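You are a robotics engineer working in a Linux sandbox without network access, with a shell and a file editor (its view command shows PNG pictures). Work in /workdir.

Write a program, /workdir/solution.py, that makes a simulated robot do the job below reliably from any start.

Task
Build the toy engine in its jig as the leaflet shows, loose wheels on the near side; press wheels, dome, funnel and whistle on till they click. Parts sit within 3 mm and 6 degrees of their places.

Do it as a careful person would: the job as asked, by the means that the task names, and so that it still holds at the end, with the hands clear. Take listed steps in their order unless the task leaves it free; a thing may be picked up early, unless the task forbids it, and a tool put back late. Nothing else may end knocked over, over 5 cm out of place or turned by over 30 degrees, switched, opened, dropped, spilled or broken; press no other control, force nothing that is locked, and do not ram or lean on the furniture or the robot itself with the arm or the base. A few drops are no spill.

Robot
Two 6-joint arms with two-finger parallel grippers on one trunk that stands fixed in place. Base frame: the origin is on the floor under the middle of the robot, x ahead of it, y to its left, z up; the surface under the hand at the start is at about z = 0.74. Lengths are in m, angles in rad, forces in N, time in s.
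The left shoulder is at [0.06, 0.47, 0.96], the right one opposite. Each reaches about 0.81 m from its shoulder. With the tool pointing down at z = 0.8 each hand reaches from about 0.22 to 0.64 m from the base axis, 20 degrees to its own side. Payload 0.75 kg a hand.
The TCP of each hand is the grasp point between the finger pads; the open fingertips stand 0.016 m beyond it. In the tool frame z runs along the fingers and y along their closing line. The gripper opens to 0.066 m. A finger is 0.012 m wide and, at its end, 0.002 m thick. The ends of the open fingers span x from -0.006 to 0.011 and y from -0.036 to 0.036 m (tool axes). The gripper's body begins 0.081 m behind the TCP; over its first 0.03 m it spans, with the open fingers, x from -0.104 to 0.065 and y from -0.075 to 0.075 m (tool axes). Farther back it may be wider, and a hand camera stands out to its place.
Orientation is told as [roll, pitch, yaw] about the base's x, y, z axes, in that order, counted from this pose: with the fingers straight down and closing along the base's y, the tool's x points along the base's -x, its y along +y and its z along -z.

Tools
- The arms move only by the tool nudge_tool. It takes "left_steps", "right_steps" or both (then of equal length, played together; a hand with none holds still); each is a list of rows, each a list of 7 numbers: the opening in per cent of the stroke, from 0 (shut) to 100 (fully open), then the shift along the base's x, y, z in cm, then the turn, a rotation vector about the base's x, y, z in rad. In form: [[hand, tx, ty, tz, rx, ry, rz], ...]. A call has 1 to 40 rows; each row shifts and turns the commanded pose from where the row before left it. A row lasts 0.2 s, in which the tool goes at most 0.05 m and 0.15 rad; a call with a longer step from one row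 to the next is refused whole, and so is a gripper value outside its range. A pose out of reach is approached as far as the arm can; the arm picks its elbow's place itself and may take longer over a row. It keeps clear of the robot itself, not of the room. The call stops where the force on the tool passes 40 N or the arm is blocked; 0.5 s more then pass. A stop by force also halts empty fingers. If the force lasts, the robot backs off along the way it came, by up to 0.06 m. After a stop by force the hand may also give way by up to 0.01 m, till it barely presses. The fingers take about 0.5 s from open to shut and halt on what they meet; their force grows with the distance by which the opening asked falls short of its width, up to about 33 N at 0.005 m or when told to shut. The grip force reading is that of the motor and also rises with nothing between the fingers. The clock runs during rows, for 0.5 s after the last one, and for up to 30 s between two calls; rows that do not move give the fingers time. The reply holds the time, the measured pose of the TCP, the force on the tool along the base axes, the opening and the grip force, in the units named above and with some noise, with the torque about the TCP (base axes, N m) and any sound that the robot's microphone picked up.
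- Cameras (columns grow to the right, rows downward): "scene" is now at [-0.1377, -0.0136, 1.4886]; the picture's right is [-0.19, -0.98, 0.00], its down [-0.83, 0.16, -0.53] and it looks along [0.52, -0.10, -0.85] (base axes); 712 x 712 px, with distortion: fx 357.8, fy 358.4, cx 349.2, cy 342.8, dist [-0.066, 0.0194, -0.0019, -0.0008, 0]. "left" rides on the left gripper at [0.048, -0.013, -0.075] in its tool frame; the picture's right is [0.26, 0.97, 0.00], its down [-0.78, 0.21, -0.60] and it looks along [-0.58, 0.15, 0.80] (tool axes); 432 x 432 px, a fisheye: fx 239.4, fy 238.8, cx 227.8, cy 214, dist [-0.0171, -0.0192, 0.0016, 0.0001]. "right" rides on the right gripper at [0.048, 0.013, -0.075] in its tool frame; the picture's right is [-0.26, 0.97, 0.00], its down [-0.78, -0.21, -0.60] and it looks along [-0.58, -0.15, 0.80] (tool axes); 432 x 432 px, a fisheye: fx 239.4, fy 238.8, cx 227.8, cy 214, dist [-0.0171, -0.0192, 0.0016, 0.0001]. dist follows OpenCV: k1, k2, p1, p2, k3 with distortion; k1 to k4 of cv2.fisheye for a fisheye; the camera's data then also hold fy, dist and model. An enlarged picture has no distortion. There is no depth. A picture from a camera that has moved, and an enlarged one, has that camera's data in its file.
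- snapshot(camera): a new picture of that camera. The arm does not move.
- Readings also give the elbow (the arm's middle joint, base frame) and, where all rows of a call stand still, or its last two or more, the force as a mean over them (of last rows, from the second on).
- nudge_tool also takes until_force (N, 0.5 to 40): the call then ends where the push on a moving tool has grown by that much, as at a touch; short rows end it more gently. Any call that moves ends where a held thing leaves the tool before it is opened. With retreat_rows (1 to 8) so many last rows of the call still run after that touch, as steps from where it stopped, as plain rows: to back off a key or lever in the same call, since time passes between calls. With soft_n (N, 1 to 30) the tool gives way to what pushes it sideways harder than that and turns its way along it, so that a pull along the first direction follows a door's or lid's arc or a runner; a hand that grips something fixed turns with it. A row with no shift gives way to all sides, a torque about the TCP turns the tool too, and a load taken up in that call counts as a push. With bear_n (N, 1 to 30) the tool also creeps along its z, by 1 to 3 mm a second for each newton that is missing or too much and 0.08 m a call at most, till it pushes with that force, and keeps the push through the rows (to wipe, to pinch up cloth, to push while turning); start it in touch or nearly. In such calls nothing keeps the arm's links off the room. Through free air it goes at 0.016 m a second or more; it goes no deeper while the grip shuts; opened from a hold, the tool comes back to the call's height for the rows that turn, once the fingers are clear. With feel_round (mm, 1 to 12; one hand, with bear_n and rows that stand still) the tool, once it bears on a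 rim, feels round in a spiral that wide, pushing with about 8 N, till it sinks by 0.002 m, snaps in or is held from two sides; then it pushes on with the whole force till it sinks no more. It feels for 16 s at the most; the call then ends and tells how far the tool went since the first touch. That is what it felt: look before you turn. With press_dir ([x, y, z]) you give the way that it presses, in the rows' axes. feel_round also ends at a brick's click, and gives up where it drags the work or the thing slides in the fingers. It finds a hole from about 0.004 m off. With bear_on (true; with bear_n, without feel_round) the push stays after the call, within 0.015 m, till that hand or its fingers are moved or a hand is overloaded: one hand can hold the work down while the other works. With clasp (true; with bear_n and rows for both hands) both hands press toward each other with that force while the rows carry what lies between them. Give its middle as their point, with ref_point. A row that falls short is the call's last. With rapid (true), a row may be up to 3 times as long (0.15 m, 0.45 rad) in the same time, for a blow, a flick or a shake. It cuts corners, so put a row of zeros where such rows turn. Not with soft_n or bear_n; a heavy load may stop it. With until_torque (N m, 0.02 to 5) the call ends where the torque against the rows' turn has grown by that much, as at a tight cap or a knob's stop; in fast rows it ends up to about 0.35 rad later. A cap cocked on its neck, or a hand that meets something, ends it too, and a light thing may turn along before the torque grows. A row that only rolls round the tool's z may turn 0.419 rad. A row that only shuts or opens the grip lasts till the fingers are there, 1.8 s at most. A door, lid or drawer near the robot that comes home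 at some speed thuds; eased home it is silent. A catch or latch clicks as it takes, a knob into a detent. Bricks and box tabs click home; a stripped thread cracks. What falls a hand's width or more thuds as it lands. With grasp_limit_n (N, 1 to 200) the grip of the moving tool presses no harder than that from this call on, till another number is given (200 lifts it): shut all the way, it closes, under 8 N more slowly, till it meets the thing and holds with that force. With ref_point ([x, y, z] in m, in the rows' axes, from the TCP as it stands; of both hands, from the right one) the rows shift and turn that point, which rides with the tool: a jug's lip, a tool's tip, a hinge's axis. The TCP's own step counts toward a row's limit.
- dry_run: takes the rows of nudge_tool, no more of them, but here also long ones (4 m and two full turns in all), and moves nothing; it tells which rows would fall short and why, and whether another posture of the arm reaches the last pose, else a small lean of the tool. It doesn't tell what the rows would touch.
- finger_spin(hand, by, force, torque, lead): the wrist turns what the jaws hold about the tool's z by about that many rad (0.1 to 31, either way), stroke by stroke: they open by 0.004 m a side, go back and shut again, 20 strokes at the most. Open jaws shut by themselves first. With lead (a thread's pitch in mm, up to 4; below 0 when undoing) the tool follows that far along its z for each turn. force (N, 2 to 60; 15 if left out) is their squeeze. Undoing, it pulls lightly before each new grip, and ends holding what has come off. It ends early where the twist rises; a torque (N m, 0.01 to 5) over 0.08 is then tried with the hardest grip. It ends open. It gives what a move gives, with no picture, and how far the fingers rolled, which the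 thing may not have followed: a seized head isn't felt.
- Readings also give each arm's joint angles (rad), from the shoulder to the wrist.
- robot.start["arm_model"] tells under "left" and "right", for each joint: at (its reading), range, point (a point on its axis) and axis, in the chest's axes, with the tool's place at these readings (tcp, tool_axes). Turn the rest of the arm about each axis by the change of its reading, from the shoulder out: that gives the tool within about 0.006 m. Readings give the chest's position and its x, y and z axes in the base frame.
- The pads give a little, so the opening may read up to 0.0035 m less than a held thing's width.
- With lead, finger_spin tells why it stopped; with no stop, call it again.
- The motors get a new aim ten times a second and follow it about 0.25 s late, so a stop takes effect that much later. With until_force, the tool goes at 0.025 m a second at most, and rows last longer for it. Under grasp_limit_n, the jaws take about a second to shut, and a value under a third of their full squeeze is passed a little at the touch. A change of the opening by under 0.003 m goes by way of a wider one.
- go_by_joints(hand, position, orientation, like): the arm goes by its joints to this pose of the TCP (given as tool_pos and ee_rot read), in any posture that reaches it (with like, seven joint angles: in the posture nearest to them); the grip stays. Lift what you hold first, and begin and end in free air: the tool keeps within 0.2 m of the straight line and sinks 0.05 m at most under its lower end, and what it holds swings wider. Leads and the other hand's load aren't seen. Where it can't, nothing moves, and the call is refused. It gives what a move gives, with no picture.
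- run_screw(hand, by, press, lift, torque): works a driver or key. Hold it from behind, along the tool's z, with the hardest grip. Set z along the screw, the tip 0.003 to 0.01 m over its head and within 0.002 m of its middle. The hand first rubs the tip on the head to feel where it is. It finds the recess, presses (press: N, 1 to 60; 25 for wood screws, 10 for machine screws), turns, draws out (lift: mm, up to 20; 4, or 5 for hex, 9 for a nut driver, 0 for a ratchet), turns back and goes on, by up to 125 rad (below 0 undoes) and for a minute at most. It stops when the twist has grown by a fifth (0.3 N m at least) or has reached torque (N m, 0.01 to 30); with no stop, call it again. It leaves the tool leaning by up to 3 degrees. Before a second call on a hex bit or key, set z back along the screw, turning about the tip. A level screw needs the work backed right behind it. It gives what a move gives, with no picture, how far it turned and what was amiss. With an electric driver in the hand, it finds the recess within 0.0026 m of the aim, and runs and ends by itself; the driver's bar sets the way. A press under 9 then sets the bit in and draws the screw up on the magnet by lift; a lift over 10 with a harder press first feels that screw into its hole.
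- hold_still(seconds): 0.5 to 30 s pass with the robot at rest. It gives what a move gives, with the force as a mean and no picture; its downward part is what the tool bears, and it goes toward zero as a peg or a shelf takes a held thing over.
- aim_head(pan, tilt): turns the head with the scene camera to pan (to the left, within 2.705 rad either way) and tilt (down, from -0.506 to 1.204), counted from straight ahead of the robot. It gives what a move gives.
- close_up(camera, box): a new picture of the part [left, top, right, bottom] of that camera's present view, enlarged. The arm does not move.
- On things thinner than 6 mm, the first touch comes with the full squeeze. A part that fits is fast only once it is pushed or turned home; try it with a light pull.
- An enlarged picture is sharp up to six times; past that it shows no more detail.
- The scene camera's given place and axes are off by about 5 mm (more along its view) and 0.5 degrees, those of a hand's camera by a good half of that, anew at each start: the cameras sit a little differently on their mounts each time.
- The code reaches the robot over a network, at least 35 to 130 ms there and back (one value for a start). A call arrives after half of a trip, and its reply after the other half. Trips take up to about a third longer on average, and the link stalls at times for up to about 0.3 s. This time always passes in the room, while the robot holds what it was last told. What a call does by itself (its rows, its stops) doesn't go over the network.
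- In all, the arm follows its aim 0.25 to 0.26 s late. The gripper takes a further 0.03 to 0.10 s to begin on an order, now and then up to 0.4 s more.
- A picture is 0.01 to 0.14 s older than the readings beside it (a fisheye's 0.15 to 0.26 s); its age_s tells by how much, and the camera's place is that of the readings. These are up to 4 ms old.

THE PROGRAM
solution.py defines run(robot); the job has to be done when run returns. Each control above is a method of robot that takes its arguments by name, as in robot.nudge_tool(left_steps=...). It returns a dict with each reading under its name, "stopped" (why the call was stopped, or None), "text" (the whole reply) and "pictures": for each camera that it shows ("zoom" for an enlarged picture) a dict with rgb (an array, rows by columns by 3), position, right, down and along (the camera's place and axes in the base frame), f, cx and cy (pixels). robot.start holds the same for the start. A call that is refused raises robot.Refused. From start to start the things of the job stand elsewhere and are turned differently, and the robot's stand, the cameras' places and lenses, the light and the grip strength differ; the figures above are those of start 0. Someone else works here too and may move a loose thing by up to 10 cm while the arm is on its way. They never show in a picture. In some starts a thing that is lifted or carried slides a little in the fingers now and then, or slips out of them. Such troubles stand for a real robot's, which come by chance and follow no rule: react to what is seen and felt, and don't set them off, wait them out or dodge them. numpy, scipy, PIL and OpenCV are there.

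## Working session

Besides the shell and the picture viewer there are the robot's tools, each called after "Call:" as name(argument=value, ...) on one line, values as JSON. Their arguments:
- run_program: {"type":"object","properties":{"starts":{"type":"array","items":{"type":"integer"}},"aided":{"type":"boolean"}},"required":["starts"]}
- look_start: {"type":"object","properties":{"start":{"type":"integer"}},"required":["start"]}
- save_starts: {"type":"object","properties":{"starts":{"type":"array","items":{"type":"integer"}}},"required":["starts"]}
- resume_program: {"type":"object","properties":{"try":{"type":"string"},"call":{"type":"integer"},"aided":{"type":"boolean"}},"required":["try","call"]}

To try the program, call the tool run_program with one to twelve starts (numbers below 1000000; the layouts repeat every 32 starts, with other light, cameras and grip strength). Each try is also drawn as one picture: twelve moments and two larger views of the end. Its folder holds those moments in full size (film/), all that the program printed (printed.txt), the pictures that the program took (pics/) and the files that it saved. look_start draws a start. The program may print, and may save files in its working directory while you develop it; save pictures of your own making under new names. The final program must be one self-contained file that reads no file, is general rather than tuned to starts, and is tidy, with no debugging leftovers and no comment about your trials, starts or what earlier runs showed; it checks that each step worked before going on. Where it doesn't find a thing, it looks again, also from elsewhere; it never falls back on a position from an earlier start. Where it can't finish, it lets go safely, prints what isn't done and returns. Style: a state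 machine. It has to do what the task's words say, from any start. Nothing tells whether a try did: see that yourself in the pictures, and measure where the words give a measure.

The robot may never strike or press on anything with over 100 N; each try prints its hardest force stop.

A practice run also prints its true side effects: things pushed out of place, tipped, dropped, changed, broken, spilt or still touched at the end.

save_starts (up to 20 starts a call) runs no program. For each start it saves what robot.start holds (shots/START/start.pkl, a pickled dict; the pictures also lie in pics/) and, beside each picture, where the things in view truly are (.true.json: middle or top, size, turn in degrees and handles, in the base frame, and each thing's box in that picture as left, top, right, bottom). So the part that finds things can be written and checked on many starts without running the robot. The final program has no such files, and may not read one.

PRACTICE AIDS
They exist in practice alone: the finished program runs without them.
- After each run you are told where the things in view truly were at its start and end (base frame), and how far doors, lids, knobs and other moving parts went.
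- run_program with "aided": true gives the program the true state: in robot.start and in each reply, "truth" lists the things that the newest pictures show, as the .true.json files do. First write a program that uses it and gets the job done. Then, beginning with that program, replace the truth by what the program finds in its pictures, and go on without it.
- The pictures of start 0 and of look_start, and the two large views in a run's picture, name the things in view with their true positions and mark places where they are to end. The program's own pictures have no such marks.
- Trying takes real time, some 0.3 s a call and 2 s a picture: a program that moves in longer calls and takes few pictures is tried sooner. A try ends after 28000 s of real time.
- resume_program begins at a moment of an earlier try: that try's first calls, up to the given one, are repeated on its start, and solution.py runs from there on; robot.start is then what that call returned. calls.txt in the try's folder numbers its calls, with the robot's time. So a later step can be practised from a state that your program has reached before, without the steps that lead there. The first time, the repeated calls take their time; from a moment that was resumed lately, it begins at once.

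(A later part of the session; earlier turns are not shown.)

Call:
run_program(starts=[1,3,4,6,7,9], aided=true)

```text
start 1: the program ran to its end; ended at 83 s after 32 calls; force stops 0; side effects: none; picture: runs/012_start1/film.png
truly, at the start (base frame, m): wheeled axle middle [0.618, -0.066, 0.773], turned 66.0 degrees; walnut keeper middle [0.584, 0.23, 0.749], turned -10.0 degrees; wheeled axle middle [0.42, 0.122, 0.773], turned -171.0 degrees; walnut keeper middle [0.441, 0.432, 0.749], turned -87.0 degrees; wheeled axle middle [0.446, 0.507, 0.773], turned -6.0 degrees; walnut keeper middle [0.529, 0.46, 0.749], turned -53.0 degrees; yellow buffer beam middle [0.588, 0.051, 0.75], turned 180.0 degrees; yellow buffer beam middle [0.441, 0.275, 0.75], turned -49.0 degrees; walnut footplate middle [0.42, -0.047, 0.745], turned -96.0 degrees; green boiler middle [0.626, -0.235, 0.762], turned 77.0 degrees; black smokebox middle [0.428, -0.427, 0.762], turned 47.0 degrees; blue cab middle [0.465, -0.223, 0.773], turned -142.0 degrees; white cab roof middle [0.732, -0.426, 0.745], turned -164.0 degrees; loose red wheel middle [0.65, 0.076, 0.746], turned 140.0 degrees; loose red wheel middle [0.633, 0.339, 0.746], turned -63.0 degrees; loose red wheel middle [0.52, 0.303, 0.746], turned -105.0 degrees
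truly, at the end (base frame, m): wheeled axle middle [0.618, -0.066, 0.773], turned 66.0 degrees; walnut keeper middle [0.584, 0.23, 0.749], turned -10.0 degrees; wheeled axle middle [0.42, 0.122, 0.773], turned -171.0 degrees; walnut keeper middle [0.441, 0.432, 0.749], turned -87.0 degrees; wheeled axle middle [0.446, 0.507, 0.773], turned -6.0 degrees; walnut keeper middle [0.529, 0.46, 0.749], turned -53.0 degrees; yellow buffer beam middle [0.588, 0.051, 0.75], turned 180.0 degrees; yellow buffer beam middle [0.441, 0.275, 0.75], turned -49.0 degrees; walnut footplate middle [0.42, -0.047, 0.745], turned -96.0 degrees; green boiler middle [0.626, -0.235, 0.762], turned 77.0 degrees; black smokebox middle [0.428, -0.427, 0.762], turned 47.0 degrees; blue cab middle [0.465, -0.223, 0.773], turned -142.0 degrees; white cab roof middle [0.732, -0.426, 0.745], turned -164.0 degrees; loose red wheel middle [0.65, 0.076, 0.746], turned 140.0 degrees; loose red wheel middle [0.633, 0.339, 0.746], turned -63.0 degrees; loose red wheel middle [0.52, 0.303, 0.746], turned -105.0 degrees

start 3: the program ran to its end; ended at 72 s after 32 calls; force stops 0; side effects: none; picture: runs/012_start3/film.png
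truly, at the start (base frame, m): wheeled axle middle [0.474, -0.064, 0.773], turned -92.0 degrees; walnut keeper middle [0.401, 0.236, 0.749], turned -92.0 degrees; wheeled axle middle [0.663, 0.063, 0.773], turned 164.0 degrees; walnut keeper middle [0.52, 0.338, 0.749], turned 54.0 degrees; wheeled axle middle [0.725, 0.318, 0.773], turned 26.0 degrees; walnut keeper middle [0.447, 0.276, 0.749], turned 84.0 degrees; yellow buffer beam middle [0.396, -0.152, 0.75], turned -74.0 degrees; yellow buffer beam middle [0.607, -0.051, 0.75], turned -98.0 degrees; walnut footplate middle [0.386, 0.065, 0.745], turned -85.0 degrees; green boiler middle [0.389, -0.515, 0.762], turned 146.0 degrees; black smokebox middle [0.355, -0.24, 0.762], turned 165.0 degrees; blue cab middle [0.725, -0.317, 0.773], turned -34.0 degrees; white cab roof middle [0.459, -0.294, 0.745], turned 137.0 degrees; loose red wheel middle [0.597, 0.165, 0.746], turned -96.0 degrees; loose red wheel middle [0.518, 0.249, 0.746], turned 102.0 degrees; loose red wheel middle [0.513, 0.417, 0.746], turned 174.0 degrees
truly, at the end (base frame, m): wheeled axle middle [0.474, -0.064, 0.773], turned -92.0 degrees; walnut keeper middle [0.401, 0.236, 0.749], turned -92.0 degrees; wheeled axle middle [0.663, 0.063, 0.773], turned 164.0 degrees; walnut keeper middle [0.52, 0.338, 0.749], turned 54.0 degrees; wheeled axle middle [0.725, 0.318, 0.773], turned 26.0 degrees; walnut keeper middle [0.447, 0.276, 0.749], turned 84.0 degrees; yellow buffer beam middle [0.396, -0.152, 0.75], turned -74.0 degrees; yellow buffer beam middle [0.607, -0.051, 0.75], turned -98.0 degrees; walnut footplate middle [0.386, 0.065, 0.745], turned -85.0 degrees; green boiler middle [0.389, -0.515, 0.762], turned 146.0 degrees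; black smokebox middle [0.355, -0.24, 0.762], turned 165.0 degrees; blue cab middle [0.725, -0.317, 0.773], turned -34.0 degrees; white cab roof middle [0.459, -0.294, 0.745], turned 137.0 degrees; loose red wheel middle [0.597, 0.165, 0.746], turned -96.0 degrees; loose red wheel middle [0.518, 0.249, 0.746], turned 102.0 degrees; loose red wheel middle [0.513, 0.417, 0.746], turned 174.0 degrees

start 4: the program ran to its end; ended at 82 s after 33 calls; force stops 0; side effects: none; picture: runs/012_start4/film.png
truly, at the start (base frame, m): wheeled axle middle [0.247, 0.157, 0.773], turned 136.0 degrees; walnut keeper middle [0.268, -0.26, 0.749], turned 47.0 degrees; wheeled axle middle [0.458, 0.253, 0.773], turned -13.0 degrees; walnut keeper middle [0.398, 0.063, 0.749], turned -20.0 degrees; wheeled axle middle [0.42, 0.345, 0.773], turned 151.0 degrees; walnut keeper middle [0.548, -0.02, 0.749], turned -146.0 degrees; yellow buffer beam middle [0.236, 0.067, 0.75], turned -17.0 degrees; yellow buffer beam middle [0.594, -0.122, 0.75], turned 84.0 degrees; walnut footplate middle [0.324, -0.086, 0.745], turned -95.0 degrees; green boiler middle [0.668, -0.414, 0.762], turned -119.0 degrees; black smokebox middle [0.242, -0.592, 0.762], turned 157.0 degrees; blue cab middle [0.583, -0.182, 0.773], turned -75.0 degrees; white cab roof middle [0.489, -0.497, 0.745], turned 30.0 degrees; loose red wheel middle [0.506, 0.12, 0.746], turned 81.0 degrees; loose red wheel middle [0.333, 0.111, 0.746], turned -104.0 degrees; loose red wheel middle [0.578, 0.094, 0.746], turned -13.0 degrees
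truly, at the end (base frame, m): wheeled axle middle [0.247, 0.157, 0.773], turned 136.0 degrees; walnut keeper middle [0.268, -0.26, 0.749], turned 47.0 degrees; wheeled axle middle [0.458, 0.253, 0.773], turned -13.0 degrees; walnut keeper middle [0.398, 0.063, 0.749], turned -20.0 degrees; wheeled axle middle [0.42, 0.345, 0.773], turned 151.0 degrees; walnut keeper middle [0.548, -0.02, 0.749], turned -146.0 degrees; yellow buffer beam middle [0.236, 0.067, 0.75], turned -17.0 degrees; yellow buffer beam middle [0.594, -0.122, 0.75], turned 84.0 degrees; walnut footplate middle [0.324, -0.086, 0.745], turned -95.0 degrees; green boiler middle [0.668, -0.414, 0.762], turned -119.0 degrees; black smokebox middle [0.242, -0.592, 0.762], turned 157.0 degrees; blue cab middle [0.583, -0.182, 0.773], turned -75.0 degrees; white cab roof middle [0.489, -0.497, 0.745], turned 30.0 degrees; loose red wheel middle [0.506, 0.12, 0.746], turned 81.0 degrees; loose red wheel middle [0.333, 0.111, 0.746], turned -104.0 degrees; loose red wheel middle [0.578, 0.094, 0.746], turned -13.0 degrees

start 6: the program ran to its end; ended at 88 s after 35 calls; force stops 0; side effects: none; picture: runs/012_start6/film.png
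truly, at the start (base frame, m): wheeled axle middle [0.302, 0.237, 0.773], turned -76.0 degrees; walnut keeper middle [0.685, 0.181, 0.749], turned 32.0 degrees; wheeled axle middle [0.583, 0.126, 0.773], turned -52.0 degrees; walnut keeper middle [0.388, 0.213, 0.749], turned -30.0 degrees; wheeled axle middle [0.328, 0.138, 0.773], turned 20.0 degrees; walnut keeper middle [0.608, 0.448, 0.749], turned 61.0 degrees; yellow buffer beam middle [0.556, -0.009, 0.75], turned 177.0 degrees; yellow buffer beam middle [0.323, 0.411, 0.75], turned 131.0 degrees; walnut footplate middle [0.365, -0.047, 0.745], turned 96.0 degrees; green boiler middle [0.647, -0.032, 0.762], turned -85.0 degrees; black smokebox middle [0.405, -0.452, 0.762], turned -114.0 degrees; blue cab middle [0.573, -0.369, 0.773], turned -25.0 degrees; white cab roof middle [0.618, -0.233, 0.745], turned 37.0 degrees; loose red wheel middle [0.578, 0.28, 0.746], turned -18.0 degrees; loose red wheel middle [0.491, 0.355, 0.746], turned 29.0 degrees; loose red wheel middle [0.348, 0.309, 0.746], turned -122.0 degrees
truly, at the end (base frame, m): wheeled axle middle [0.302, 0.237, 0.773], turned -76.0 degrees; walnut keeper middle [0.685, 0.181, 0.749], turned 32.0 degrees; wheeled axle middle [0.583, 0.126, 0.773], turned -52.0 degrees; walnut keeper middle [0.388, 0.213, 0.749], turned -30.0 degrees; wheeled axle middle [0.328, 0.138, 0.773], turned 20.0 degrees; walnut keeper middle [0.608, 0.448, 0.749], turned 61.0 degrees; yellow buffer beam middle [0.556, -0.009, 0.75], turned 177.0 degrees; yellow buffer beam middle [0.323, 0.411, 0.75], turned 131.0 degrees; walnut footplate middle [0.365, -0.047, 0.745], turned 96.0 degrees; green boiler middle [0.647, -0.032, 0.762], turned -85.0 degrees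; black smokebox middle [0.405, -0.452, 0.762], turned -114.0 degrees; blue cab middle [0.573, -0.369, 0.773], turned -25.0 degrees; white cab roof middle [0.618, -0.233, 0.745], turned 37.0 degrees; loose red wheel middle [0.578, 0.28, 0.746], turned -18.0 degrees; loose red wheel middle [0.491, 0.355, 0.746], turned 29.0 degrees; loose red wheel middle [0.348, 0.309, 0.746], turned -122.0 degrees

start 7: the program ran to its end; ended at 69 s after 32 calls; force stops 0; side effects: none; picture: runs/012_start7/film.png
truly, at the start (base frame, m): wheeled axle middle [0.311, 0.381, 0.773], turned -77.0 degrees; walnut keeper middle [0.563, 0.323, 0.749], turned -35.0 degrees; wheeled axle middle [0.55, 0.216, 0.773], turned -31.0 degrees; walnut keeper middle [0.568, 0.38, 0.749], turned 115.0 degrees; wheeled axle middle [0.71, 0.392, 0.773], turned 23.0 degrees; walnut keeper middle [0.621, 0.316, 0.749], turned -14.0 degrees; yellow buffer beam middle [0.291, 0.584, 0.75], turned -118.0 degrees; yellow buffer beam middle [0.392, 0.174, 0.75], turned -170.0 degrees; walnut footplate middle [0.303, 0.012, 0.745], turned -94.0 degrees; green boiler middle [0.611, 0.115, 0.762], turned 127.0 degrees; black smokebox middle [0.591, -0.149, 0.762], turned 48.0 degrees; blue cab middle [0.333, -0.376, 0.773], turned 179.0 degrees; white cab roof middle [0.604, -0.339, 0.745], turned 136.0 degrees; loose red wheel middle [0.4, 0.268, 0.746], turned -57.0 degrees; loose red wheel middle [0.423, 0.356, 0.746], turned 92.0 degrees; loose red wheel middle [0.51, 0.437, 0.746], turned 15.0 degrees
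truly, at the end (base frame, m): wheeled axle middle [0.311, 0.381, 0.773], turned -77.0 degrees; walnut keeper middle [0.563, 0.323, 0.749], turned -35.0 degrees; wheeled axle middle [0.55, 0.216, 0.773], turned -31.0 degrees; wheeled axle middle [0.71, 0.392, 0.773], turned 23.0 degrees; walnut keeper middle [0.621, 0.316, 0.749], turned -14.0 degrees; yellow buffer beam middle [0.291, 0.584, 0.75], turned -118.0 degrees; yellow buffer beam middle [0.392, 0.174, 0.75], turned -170.0 degrees; walnut footplate middle [0.303, 0.012, 0.745], turned -94.0 degrees; green boiler middle [0.611, 0.115, 0.762], turned 127.0 degrees; black smokebox middle [0.591, -0.149, 0.762], turned 48.0 degrees; blue cab middle [0.333, -0.376, 0.773], turned 179.0 degrees; white cab roof middle [0.604, -0.339, 0.745], turned 136.0 degrees; loose red wheel middle [0.4, 0.268, 0.746], turned -57.0 degrees; loose red wheel middle [0.423, 0.356, 0.746], turned 92.0 degrees; loose red wheel middle [0.51, 0.437, 0.746], turned 15.0 degrees; yellow dome middle [0.41, 0.052, 0.752], turned 118.0 degrees

start 9: the program ran to its end; ended at 78 s after 33 calls; force stops 0; side effects: none; picture: runs/012_start9/film.png
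truly, at the start (base frame, m): wheeled axle middle [0.5, -0.075, 0.773], turned 104.0 degrees; walnut keeper middle [0.231, 0.092, 0.749], turned 104.0 degrees; wheeled axle middle [0.265, 0.292, 0.773], turned -165.0 degrees; walnut keeper middle [0.453, 0.183, 0.749], turned 105.0 degrees; wheeled axle middle [0.447, 0.402, 0.773], turned 13.0 degrees; walnut keeper middle [0.498, 0.236, 0.749], turned -51.0 degrees; yellow buffer beam middle [0.291, 0.199, 0.75], turned -139.0 degrees; yellow buffer beam middle [0.355, 0.423, 0.75], turned 75.0 degrees; walnut footplate middle [0.278, -0.145, 0.745], turned -91.0 degrees; green boiler middle [0.568, -0.319, 0.762], turned 9.0 degrees; black smokebox middle [0.252, -0.37, 0.762], turned -126.0 degrees; blue cab middle [0.493, -0.45, 0.773], turned 51.0 degrees; white cab roof middle [0.352, -0.315, 0.745], turned -87.0 degrees; loose red wheel middle [0.494, 0.076, 0.746], turned -79.0 degrees; loose red wheel middle [0.301, 0.108, 0.746], turned -118.0 degrees; loose red wheel middle [0.339, 0.302, 0.746], turned 137.0 degrees
truly, at the end (base frame, m): wheeled axle middle [0.5, -0.075, 0.773], turned 104.0 degrees; walnut keeper middle [0.231, 0.092, 0.749], turned 104.0 degrees; wheeled axle middle [0.265, 0.292, 0.773], turned -165.0 degrees; walnut keeper middle [0.453, 0.183, 0.749], turned 105.0 degrees; wheeled axle middle [0.447, 0.402, 0.773], turned 13.0 degrees; walnut keeper middle [0.498, 0.236, 0.749], turned -51.0 degrees; yellow buffer beam middle [0.291, 0.199, 0.75], turned -139.0 degrees; yellow buffer beam middle [0.355, 0.423, 0.75], turned 75.0 degrees; walnut footplate middle [0.278, -0.145, 0.745], turned -91.0 degrees; green boiler middle [0.568, -0.319, 0.762], turned 9.0 degrees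; black smokebox middle [0.252, -0.37, 0.762], turned -126.0 degrees; blue cab middle [0.493, -0.45, 0.773], turned 51.0 degrees; white cab roof middle [0.352, -0.315, 0.745], turned -87.0 degrees; loose red wheel middle [0.494, 0.076, 0.746], turned -79.0 degrees; loose red wheel middle [0.301, 0.108, 0.746], turned -118.0 degrees; loose red wheel middle [0.339, 0.302, 0.746], turned 137.0 degrees
```

```bash
cd /workdir && cat runs/012_start1/o.txt runs/012_start3/o.txt; head -qn1 runs/012_start[4679]/o.txt;  tail -qn1 runs/012_start[4679]/o.txt; grep -c mount runs/012*/o.txt;  grep -c res runs/012*/o.txt
```

```text
   8 jig [ 0.53 -0.    0.74] missing []
  83 res [ 0.4 -0.4  0.6  1.1  4.   1.4] sd [0.5 0.6 0.6 1.9 3.5 2.3]
  83 res [ 0.1  0.7  0.3 -1.8  1.8  0.7] sd [0.6 0.6 0.6 2.1 3.  1.9]
  83 res [ 0.2 -0.4  0.   2.1  0.4  0.5] sd [0.5 0.4 0.4 1.9 2.4 1.7]
  83 res [-0.2  0.  -0.2 -0.  -1.7 -0.8] sd [0.5 0.6 0.5 1.9 2.5 1.9]
  83 res [ 0.1 -0.2  0.2  0.6  0.4  0.6] sd [0.4 0.4 0.5 1.8 2.4 1.9]
  83 res [-0.  -0.1 -0.5  0.8 -0.7 -1.6] sd [0.5 0.5 0.4 2.1 2.  1.5]
  83 res [-0.2 -0.1  0.1  0.1  0.1  0.5] sd [0.5 0.4 0.4 1.8 2.2 1.6]
  83 mount [ 0.3 -3.7  0.8  4.5 -0.7 -2.7] sd [0.4 0.5 0.4 2.9 2.5 2.4]
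  83 mount [ 1.3 -4.2 -1.4 -0.2 -1.8 -6.6] sd [0.4 0.4 0.5 2.4 2.5 2.8]
  83 mount [ 0.8 -3.9 -0.2  2.2 -1.5 -3.6] sd [0.4 0.4 0.4 2.7 2.5 2.6]
  83 mount [ 0.5 -3.8  0.2  4.7 -0.8 -3.7] sd [0.4 0.4 0.4 2.9 2.5 2.3]
  83 mount [ 0.4 -4.2  0.8  1.2 -2.2 -5.7] sd [0.4 0.4 0.5 2.5 2.5 2.8]
  83 mount [ 0.7 -3.9 -0.   2.3 -1.2 -3.2] sd [0.4 0.4 0.4 2.6 2.5 2.6]
  83 mount [ 0.6 -3.8  0.3  3.5 -1.9 -3.4] sd [0.4 0.5 0.4 2.9 2.5 2.4]
  83 [ 2.  -0.5 -0.5  0.7  0.4  1. ] [-0.2  4.5 -5.3  0.7 -0.1  3.6] [ 0.6 -3.9  0.2  2.  -1.4 -4. ]
   8 jig [ 0.54 -0.04  0.74] missing []
  72 res [ 0.4 -0.1 -0.2  1.5 -0.4  0.6] sd [0.5 0.5 0.6 1.9 2.9 2. ]
  72 res [-0.2  0.5 -0.7  1.1 -0.2 -1.2] sd [0.5 0.7 0.4 2.7 2.  1.5]
  72 res [ 0.3  0.1 -0.3 -0.9  0.5  1. ] sd [0.5 0.4 0.4 1.8 2.5 1.6]
  72 res [-0.3 -0.5  0.7  0.9  1.8  0.2] sd [0.6 0.4 0.6 1.9 2.6 1.9]
  72 res [ 0.2  0.5  0.2 -1.8  1.4  1.6] sd [0.6 0.6 0.5 2.5 2.7 2. ]
  72 res [-0.3 -0.3  0.2  0.6 -1.8 -0.9] sd [0.4 0.5 0.4 2.  1.8 1.5]
  72 res [-0.1 -0.4  0.5  0.1  0.5 -0.2] sd [0.4 0.4 0.5 1.9 2.  1.5]
  72 mount [-4.9 -0.2  2.6  1.  -1.   3.5] sd [0.4 0.4 0.4 2.9 2.4 2.2]
  72 mount [-4.7 -0.4  1.9 -0.1 -0.8  0.8] sd [0.4 0.4 0.5 2.5 2.4 2.7]
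  72 mount [-4.6  0.1  1.6  2.1 -1.1  5.3] sd [0.4 0.4 0.4 2.8 2.4 2.4]
  72 mount [-4.7  0.1  2.   3.1 -1.7  3.8] sd [0.4 0.4 0.4 2.9 2.4 2.2]
  72 mount [-4.  -0.  -0.1  0.4 -0.6  2.4] sd [0.4 0.4 0.5 2.5 2.4 2.6]
  72 mount [-4.5  0.1  1.1  1.5 -0.7  4.7] sd [0.4 0.4 0.4 2.7 2.4 2.4]
  72 mount [-4.8 -0.1  1.9  1.6  1.3  3. ] sd [0.4 0.4 0.4 2.8 2.5 2.2]
  72 [ 7.8  6.3  0.1  0.4  0.  -3.4] [-8.7  1.4  3.6 35.5  0.2 -1.7] [-4.6 -0.1  1.8  0.4 -0.3  3. ]
   8 jig [ 0.44 -0.15  0.74] missing []
   8 jig [ 0.48 -0.    0.74] missing []
   8 jig [0.48 0.1  0.74] missing []
   8 jig [ 0.43 -0.11  0.74] missing []
  82 [ 4.8 -0.4  0.  -0.3 -0.2  1.8] [ -1.1   4.1   1.  -10.8 -14.5 -30.4] [-0.7  3.   3.  -1.4 -2.8 -0.8]
  88 [ 3.4 -0.3 -0.8  0.9  1.3  7.6] [ 11.5   8.2 -15.  -41.   23.4 -20.4] [ 0.3 -0.4 -3.2 -1.2 -2.  -2.2]
  69 [-7.3 -4.8  0.2  0.3 -0.4  0.3] [-10.1   5.8   2.2  48.4 -11.4 -45.6] [-2.1  0.6  1.8 -2.7 -1.3  2. ]
  77 [-1.5 -9.3 -0.6  0.4 -0.4  2.4] [ -1.5   1.5   2.3   4.3 -13.8  30.1] [ 0.8  0.4 -3.  -1.4  1.1  2.3]
runs/012_start1/o.txt:7
runs/012_start3/o.txt:7
runs/012_start4/o.txt:7
runs/012_start6/o.txt:7
runs/012_start7/o.txt:7
runs/012_start9/o.txt:7
runs/012_start1/o.txt:7
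runs/012_start3/o.txt:7
runs/012_start4/o.txt:7
runs/012_start6/o.txt:7
runs/012_start7/o.txt:7
runs/012_start9/o.txt:7
```

```bash
cd /workdir && wc -l src/*.py dev/*.py && cat src/a_math.py src/b_shape.py
```

```text
    89 src/a_math.py
   150 src/b_shape.py
   157 src/c_parts.py
   266 src/d_vision.py
   272 src/e_arm.py
   157 src/f_world.py
   174 src/g_plan.py
   193 src/h_skills.py
     9 dev/an5.py
    12 dev/an6.py
    10 dev/an7.py
    73 dev/base0.py
     5 dev/build.py
    49 dev/col.py
    13 dev/col2.py
    11 dev/col3.py
     6 dev/col4.py
    33 dev/dbg.py
    24 dev/det.py
    13 dev/det2.py
    12 dev/e1.py
    17 dev/e2.py
    29 dev/e3.py
    22 dev/e4.py
    22 dev/e5.py
    27 dev/e6.py
    22 dev/e7.py
     6 dev/e8.py
    36 dev/fitjig.py
    20 dev/fr.py
    20 dev/fr2.py
    21 dev/fr3.py
    18 dev/kin.py
    51 dev/kin2.py
    17 dev/kin3.py
    22 dev/kin4.py
    24 dev/lib.py
    77 dev/meas.py
    29 dev/mfing.py
    26 dev/mfing2.py
    22 dev/mfing3.py
    14 dev/mfing4.py
    26 dev/mjig.py
    17 dev/mont.py
    44 dev/mparts.py
    35 dev/plan_test.py
  2392 total
"""Builds the wooden toy engine in its jig, in the order of the leaflet.

The head camera finds the jig and the parts. Every grasp and every fitting is then steered by the
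camera on the hand, which matches the outlines of the jig, the parts and its own fingers.
Lengths are in metres unless a table says millimetres; poses are 4 x 4 matrices.
"""
import functools
import itertools
from collections import Counter

import cv2
import numpy as np
from scipy.spatial import ConvexHull, cKDTree
from scipy.spatial.distance import cdist

MM = 1e-3
DEG = np.pi / 180
X, Y, Z = np.eye(3)
HANDS = ("left", "right")


# ----------------------------------------------------------------------------- poses

def unit(v):
    v = np.asarray(v, float)
    return v / np.maximum(np.linalg.norm(v, axis=-1, keepdims=True), 1e-12)


def rot(vector):
    return cv2.Rodrigues(np.asarray(vector, float))[0]


def rotvec(matrix):
    sine = 0.5 * np.array([matrix[2, 1] - matrix[1, 2], matrix[0, 2] - matrix[2, 0], matrix[1, 0] - matrix[0, 1]])
    angle = np.arctan2(np.linalg.norm(sine), 0.5 * (np.trace(matrix) - 1))
    if angle > 3.1:
        return cv2.Rodrigues(np.ascontiguousarray(matrix))[0].ravel()
    return unit(sine) * angle


def turn_between(a, b):
    """The shortest rotation vector that takes direction a to direction b."""
    axis = np.cross(a, b)
    return unit(axis) * np.arctan2(np.linalg.norm(axis), np.dot(a, b))


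def pose(position=(0, 0, 0), rotation=None):
    out = np.eye(4)
    out[:3, 3] = position
    if rotation is not None:
        out[:3, :3] = rotation
    return out


def inv(p):
    return pose(-p[:3, :3].T @ p[:3, 3], p[:3, :3].T)


def apply(p, points):
    return np.asarray(points) @ p[:3, :3].T + p[:3, 3]


def shifted(p, shift):
    return pose(p[:3, 3] + shift, p[:3, :3])


def motion(step, pivot):
    """The rigid motion that turns by step[3:] about the pivot and then shifts by step[:3]."""
    turn = rot(step[3:])
    return pose(pivot - turn @ pivot + step[:3], turn)


def difference(a, b):
    """The shift and rotation vector that lead from pose b to pose a."""
    return np.r_[a[:3, 3] - b[:3, 3], rotvec(a[:3, :3] @ b[:3, :3].T)]


def stepped(p, step):
    return motion(step, p[:3, 3]) @ p


def norm(v):
    return float(np.linalg.norm(v))


def wrap(angle):
    return (angle + np.pi) % (2 * np.pi) - np.pi


# ----------------------------------------------------------------------------- shapes

SMOOTH, RIDGE, VALLEY = range(3)


class Shape:
    """Edges for matching with a picture, and convex solids for hiding and for collisions.

    The building methods take millimetres."""

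    def __init__(self):
        self.ends, self.normals, self.kinds = np.zeros((0, 2, 3)), np.zeros((0, 2, 3)), np.zeros(0, int)
        self.solids, self.corners, self.cloud = [], [], np.zeros((0, 3))

    def mesh(self, vertices, faces):
        vertices = np.asarray(vertices, float) * MM
        sides, rows = {}, []
        for face in faces:
            loop = vertices[face]
            normal = np.cross(loop - loop[0], np.roll(loop, -1, 0) - loop[0]).sum(0)
            if norm(normal) > 1e-12:
                for a, b in zip(face, face[1:] + face[:1]):
                    sides[a, b] = unit(normal)
        for (a, b), left in sides.items():
            right = sides.get((b, a))
            if a < b and right is not None and left @ right < 0.9999:
                convex = np.cross(left, right) @ (vertices[b] - vertices[a]) > 0
                if left @ right < 0.9:
                    rows.append((a, b, left, right, RIDGE if convex else VALLEY))
                elif convex:
                    rows.append((a, b, left, right, SMOOTH))
        self.ends = np.r_[self.ends, [vertices[[r[0], r[1]]] for r in rows]]
        self.normals = np.r_[self.normals, [r[2:4] for r in rows]]
        self.kinds = np.r_[self.kinds, [r[4] for r in rows]]
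        return self

    def solid(self, points):
        points = np.asarray(points, float).reshape(-1, 3) * MM
        hull = ConvexHull(points)
        self.solids.append(np.unique(hull.equations.round(6), axis=0))
        self.corners.append(points[hull.vertices])
        spacing = max(4 * MM, np.ptp(points, axis=0).max() / 25)
        cloud = np.concatenate([points[hull.vertices]] + [np.linspace(a, b, int(norm(b - a) / spacing) + 2) for face in points[hull.simplices]
                                                          for a, b in itertools.combinations(face, 2)])
        self.cloud = np.r_[self.cloud, cloud[np.unique((cloud / spacing).round(), axis=0, return_index=True)[1]], points[hull.vertices]]
        return self

    def box(self, x, y, z):
        return self.solid(list(itertools.product(x, y, z)))

    def keep_edges(self, kept):
        self.ends, self.normals, self.kinds = self.ends[kept], self.normals[kept], self.kinds[kept]

    def loft(self, rings, solid=True):
        """Joins rings of points, each counter-clockwise as seen from the last one."""
        n = len(rings[0])
        faces = [list(range(n))[::-1], [(len(rings) - 1) * n + i for i in range(n)]]
        for k, i in itertools.product(range(len(rings) - 1), range(n)):
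            faces.append([k * n + i, k * n + (i + 1) % n, (k + 1) * n + (i + 1) % n, (k + 1) * n + i])
        self.mesh(np.concatenate(rings), faces)
        return self.solid(rings) if solid else self

    def slab(self, x, y, z, corner=0.0, bevel=0.0):
        """A box over the given ranges, with cut upright corners and bevelled top and bottom edges."""
        def ring(height, inset):
            (x0, x1), (y0, y1) = (x[0] + inset, x[1] - inset), (y[0] + inset, y[1] - inset)
            c = corner - 0.586 * inset
            if corner == 0:
                return np.array([(x0, y0, height), (x1, y0, height), (x1, y1, height), (x0, y1, height)])
            return np.array([(a, b, height) for a, b in ((x0 + c, y0), (x1 - c, y0), (x1, y0 + c), (x1, y1 - c),
                                                         (x1 - c, y1), (x0 + c, y1), (x0, y1 - c), (x0, y0 + c))])
        levels = [(z[0], bevel), (z[0] + bevel, 0), (z[1] - bevel, 0), (z[1], bevel)] if bevel else zip(z, (0, 0))
        return self.loft([ring(*level) for level in levels])

    def prism(self, outline, x, solid=True):
        """An outline in (y, z), counter-clockwise, drawn out over a range of x."""
        return self.loft([np.array([(end, a, b) for a, b in outline]) for end in x], solid)

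    def lathe(self, profile, at=(0, 0), pieces=None):
        """A profile of (radius, z) from the bottom up; pieces are the index ranges of its convex parts."""
        self.loft([circle(radius, height, at, 36) for radius, height in profile], solid=False)
        for first, last in pieces or [(0, len(profile) - 1)]:
            self.solid([circle(radius, height, at, 16) for radius, height in profile[first:last + 1]])
        return self

    def mark(self, loop, normal):
        """A closed line on a flat face: the rim of a hole or of a painted spot."""
        loop = np.asarray(loop, float) * MM
        self.ends = np.r_[self.ends, np.stack([loop, np.roll(loop, -1, 0)], 1)]
        self.normals = np.r_[self.normals, np.tile(normal, (len(loop), 2, 1))]
        self.kinds = np.r_[self.kinds, [RIDGE] * len(loop)]
        return self

    def holes(self, radius, places, bottom, top):
        for at in places:
            self.mark(circle(radius, top, at), Z).mark(circle(radius, bottom, at), -Z)
        return self


def circle(radius, height, at=(0, 0), count=24):
    angles = np.arange(count) * 2 * np.pi / count
    return np.c_[at[0] + radius * np.cos(angles), at[1] + radius * np.sin(angles), np.full(count, height)]


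class Body:
    """A shape at a pose."""

    def __init__(self, shape, place, colour=None):
        self.shape, self.pose, self.colour = shape, place, colour

    def hides(self, eye, points, skin=0.25 * MM):
        """Which of the points the body hides from the eye."""
        back = inv(self.pose)
        eye, points = apply(back, eye), apply(back, points)
        rays = points - eye
        directions, hidden = unit(rays), np.zeros(len(points), bool)
        for planes, corners in zip(self.shape.solids, self.shape.corners):
            centre = corners.mean(0)
            miss = np.linalg.norm(np.cross(directions, centre - eye), axis=1)
            near = np.flatnonzero(~hidden & (miss < np.linalg.norm(corners - centre, axis=1).max()))
            if len(near):
                height = planes[:, :3] @ eye + planes[:, 3] + skin
                slope = rays[near] @ planes[:, :3].T
                crossing = -height / np.where(np.abs(slope) < 1e-12, 1e-12, slope)
                enter = np.where(slope < 0, crossing, 0).max(1)
                leave = np.where(slope >= 0, crossing, 1).min(1)
                hidden[near] = np.maximum(enter, 0) < np.minimum(leave, 1)
        return hidden


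class Cluster:
    """The solids of some bodies with points on their edges, for measuring distances."""

    def __init__(self, bodies):
        self.planes = [planes @ inv(body.pose) for body in bodies for planes in body.shape.solids]
        corners = [apply(body.pose, corners) for body in bodies for corners in body.shape.corners]
        self.centres = np.array([(points.min(0) + points.max(0)) / 2 for points in corners])
        self.radii = np.array([np.linalg.norm(points - centre, axis=1).max() for points, centre in zip(corners, self.centres)])
        self.points = np.concatenate([apply(body.pose, body.shape.cloud) for body in bodies])

    def distance(self, points, limit):
        near = cdist(self.centres, points) < self.radii[:, None] + limit
        return min([limit] + [(points[near[k]] @ self.planes[k][:, :3].T + self.planes[k][:, 3]).max(1).min()
                              for k in np.flatnonzero(near.any(1))])

    def clearance(self, other, place, limit):
        """The distance, up to the limit, to another cluster that is put at a pose."""
        return other.distance(apply(inv(place), self.points), self.distance(apply(place, other.points), limit))
```

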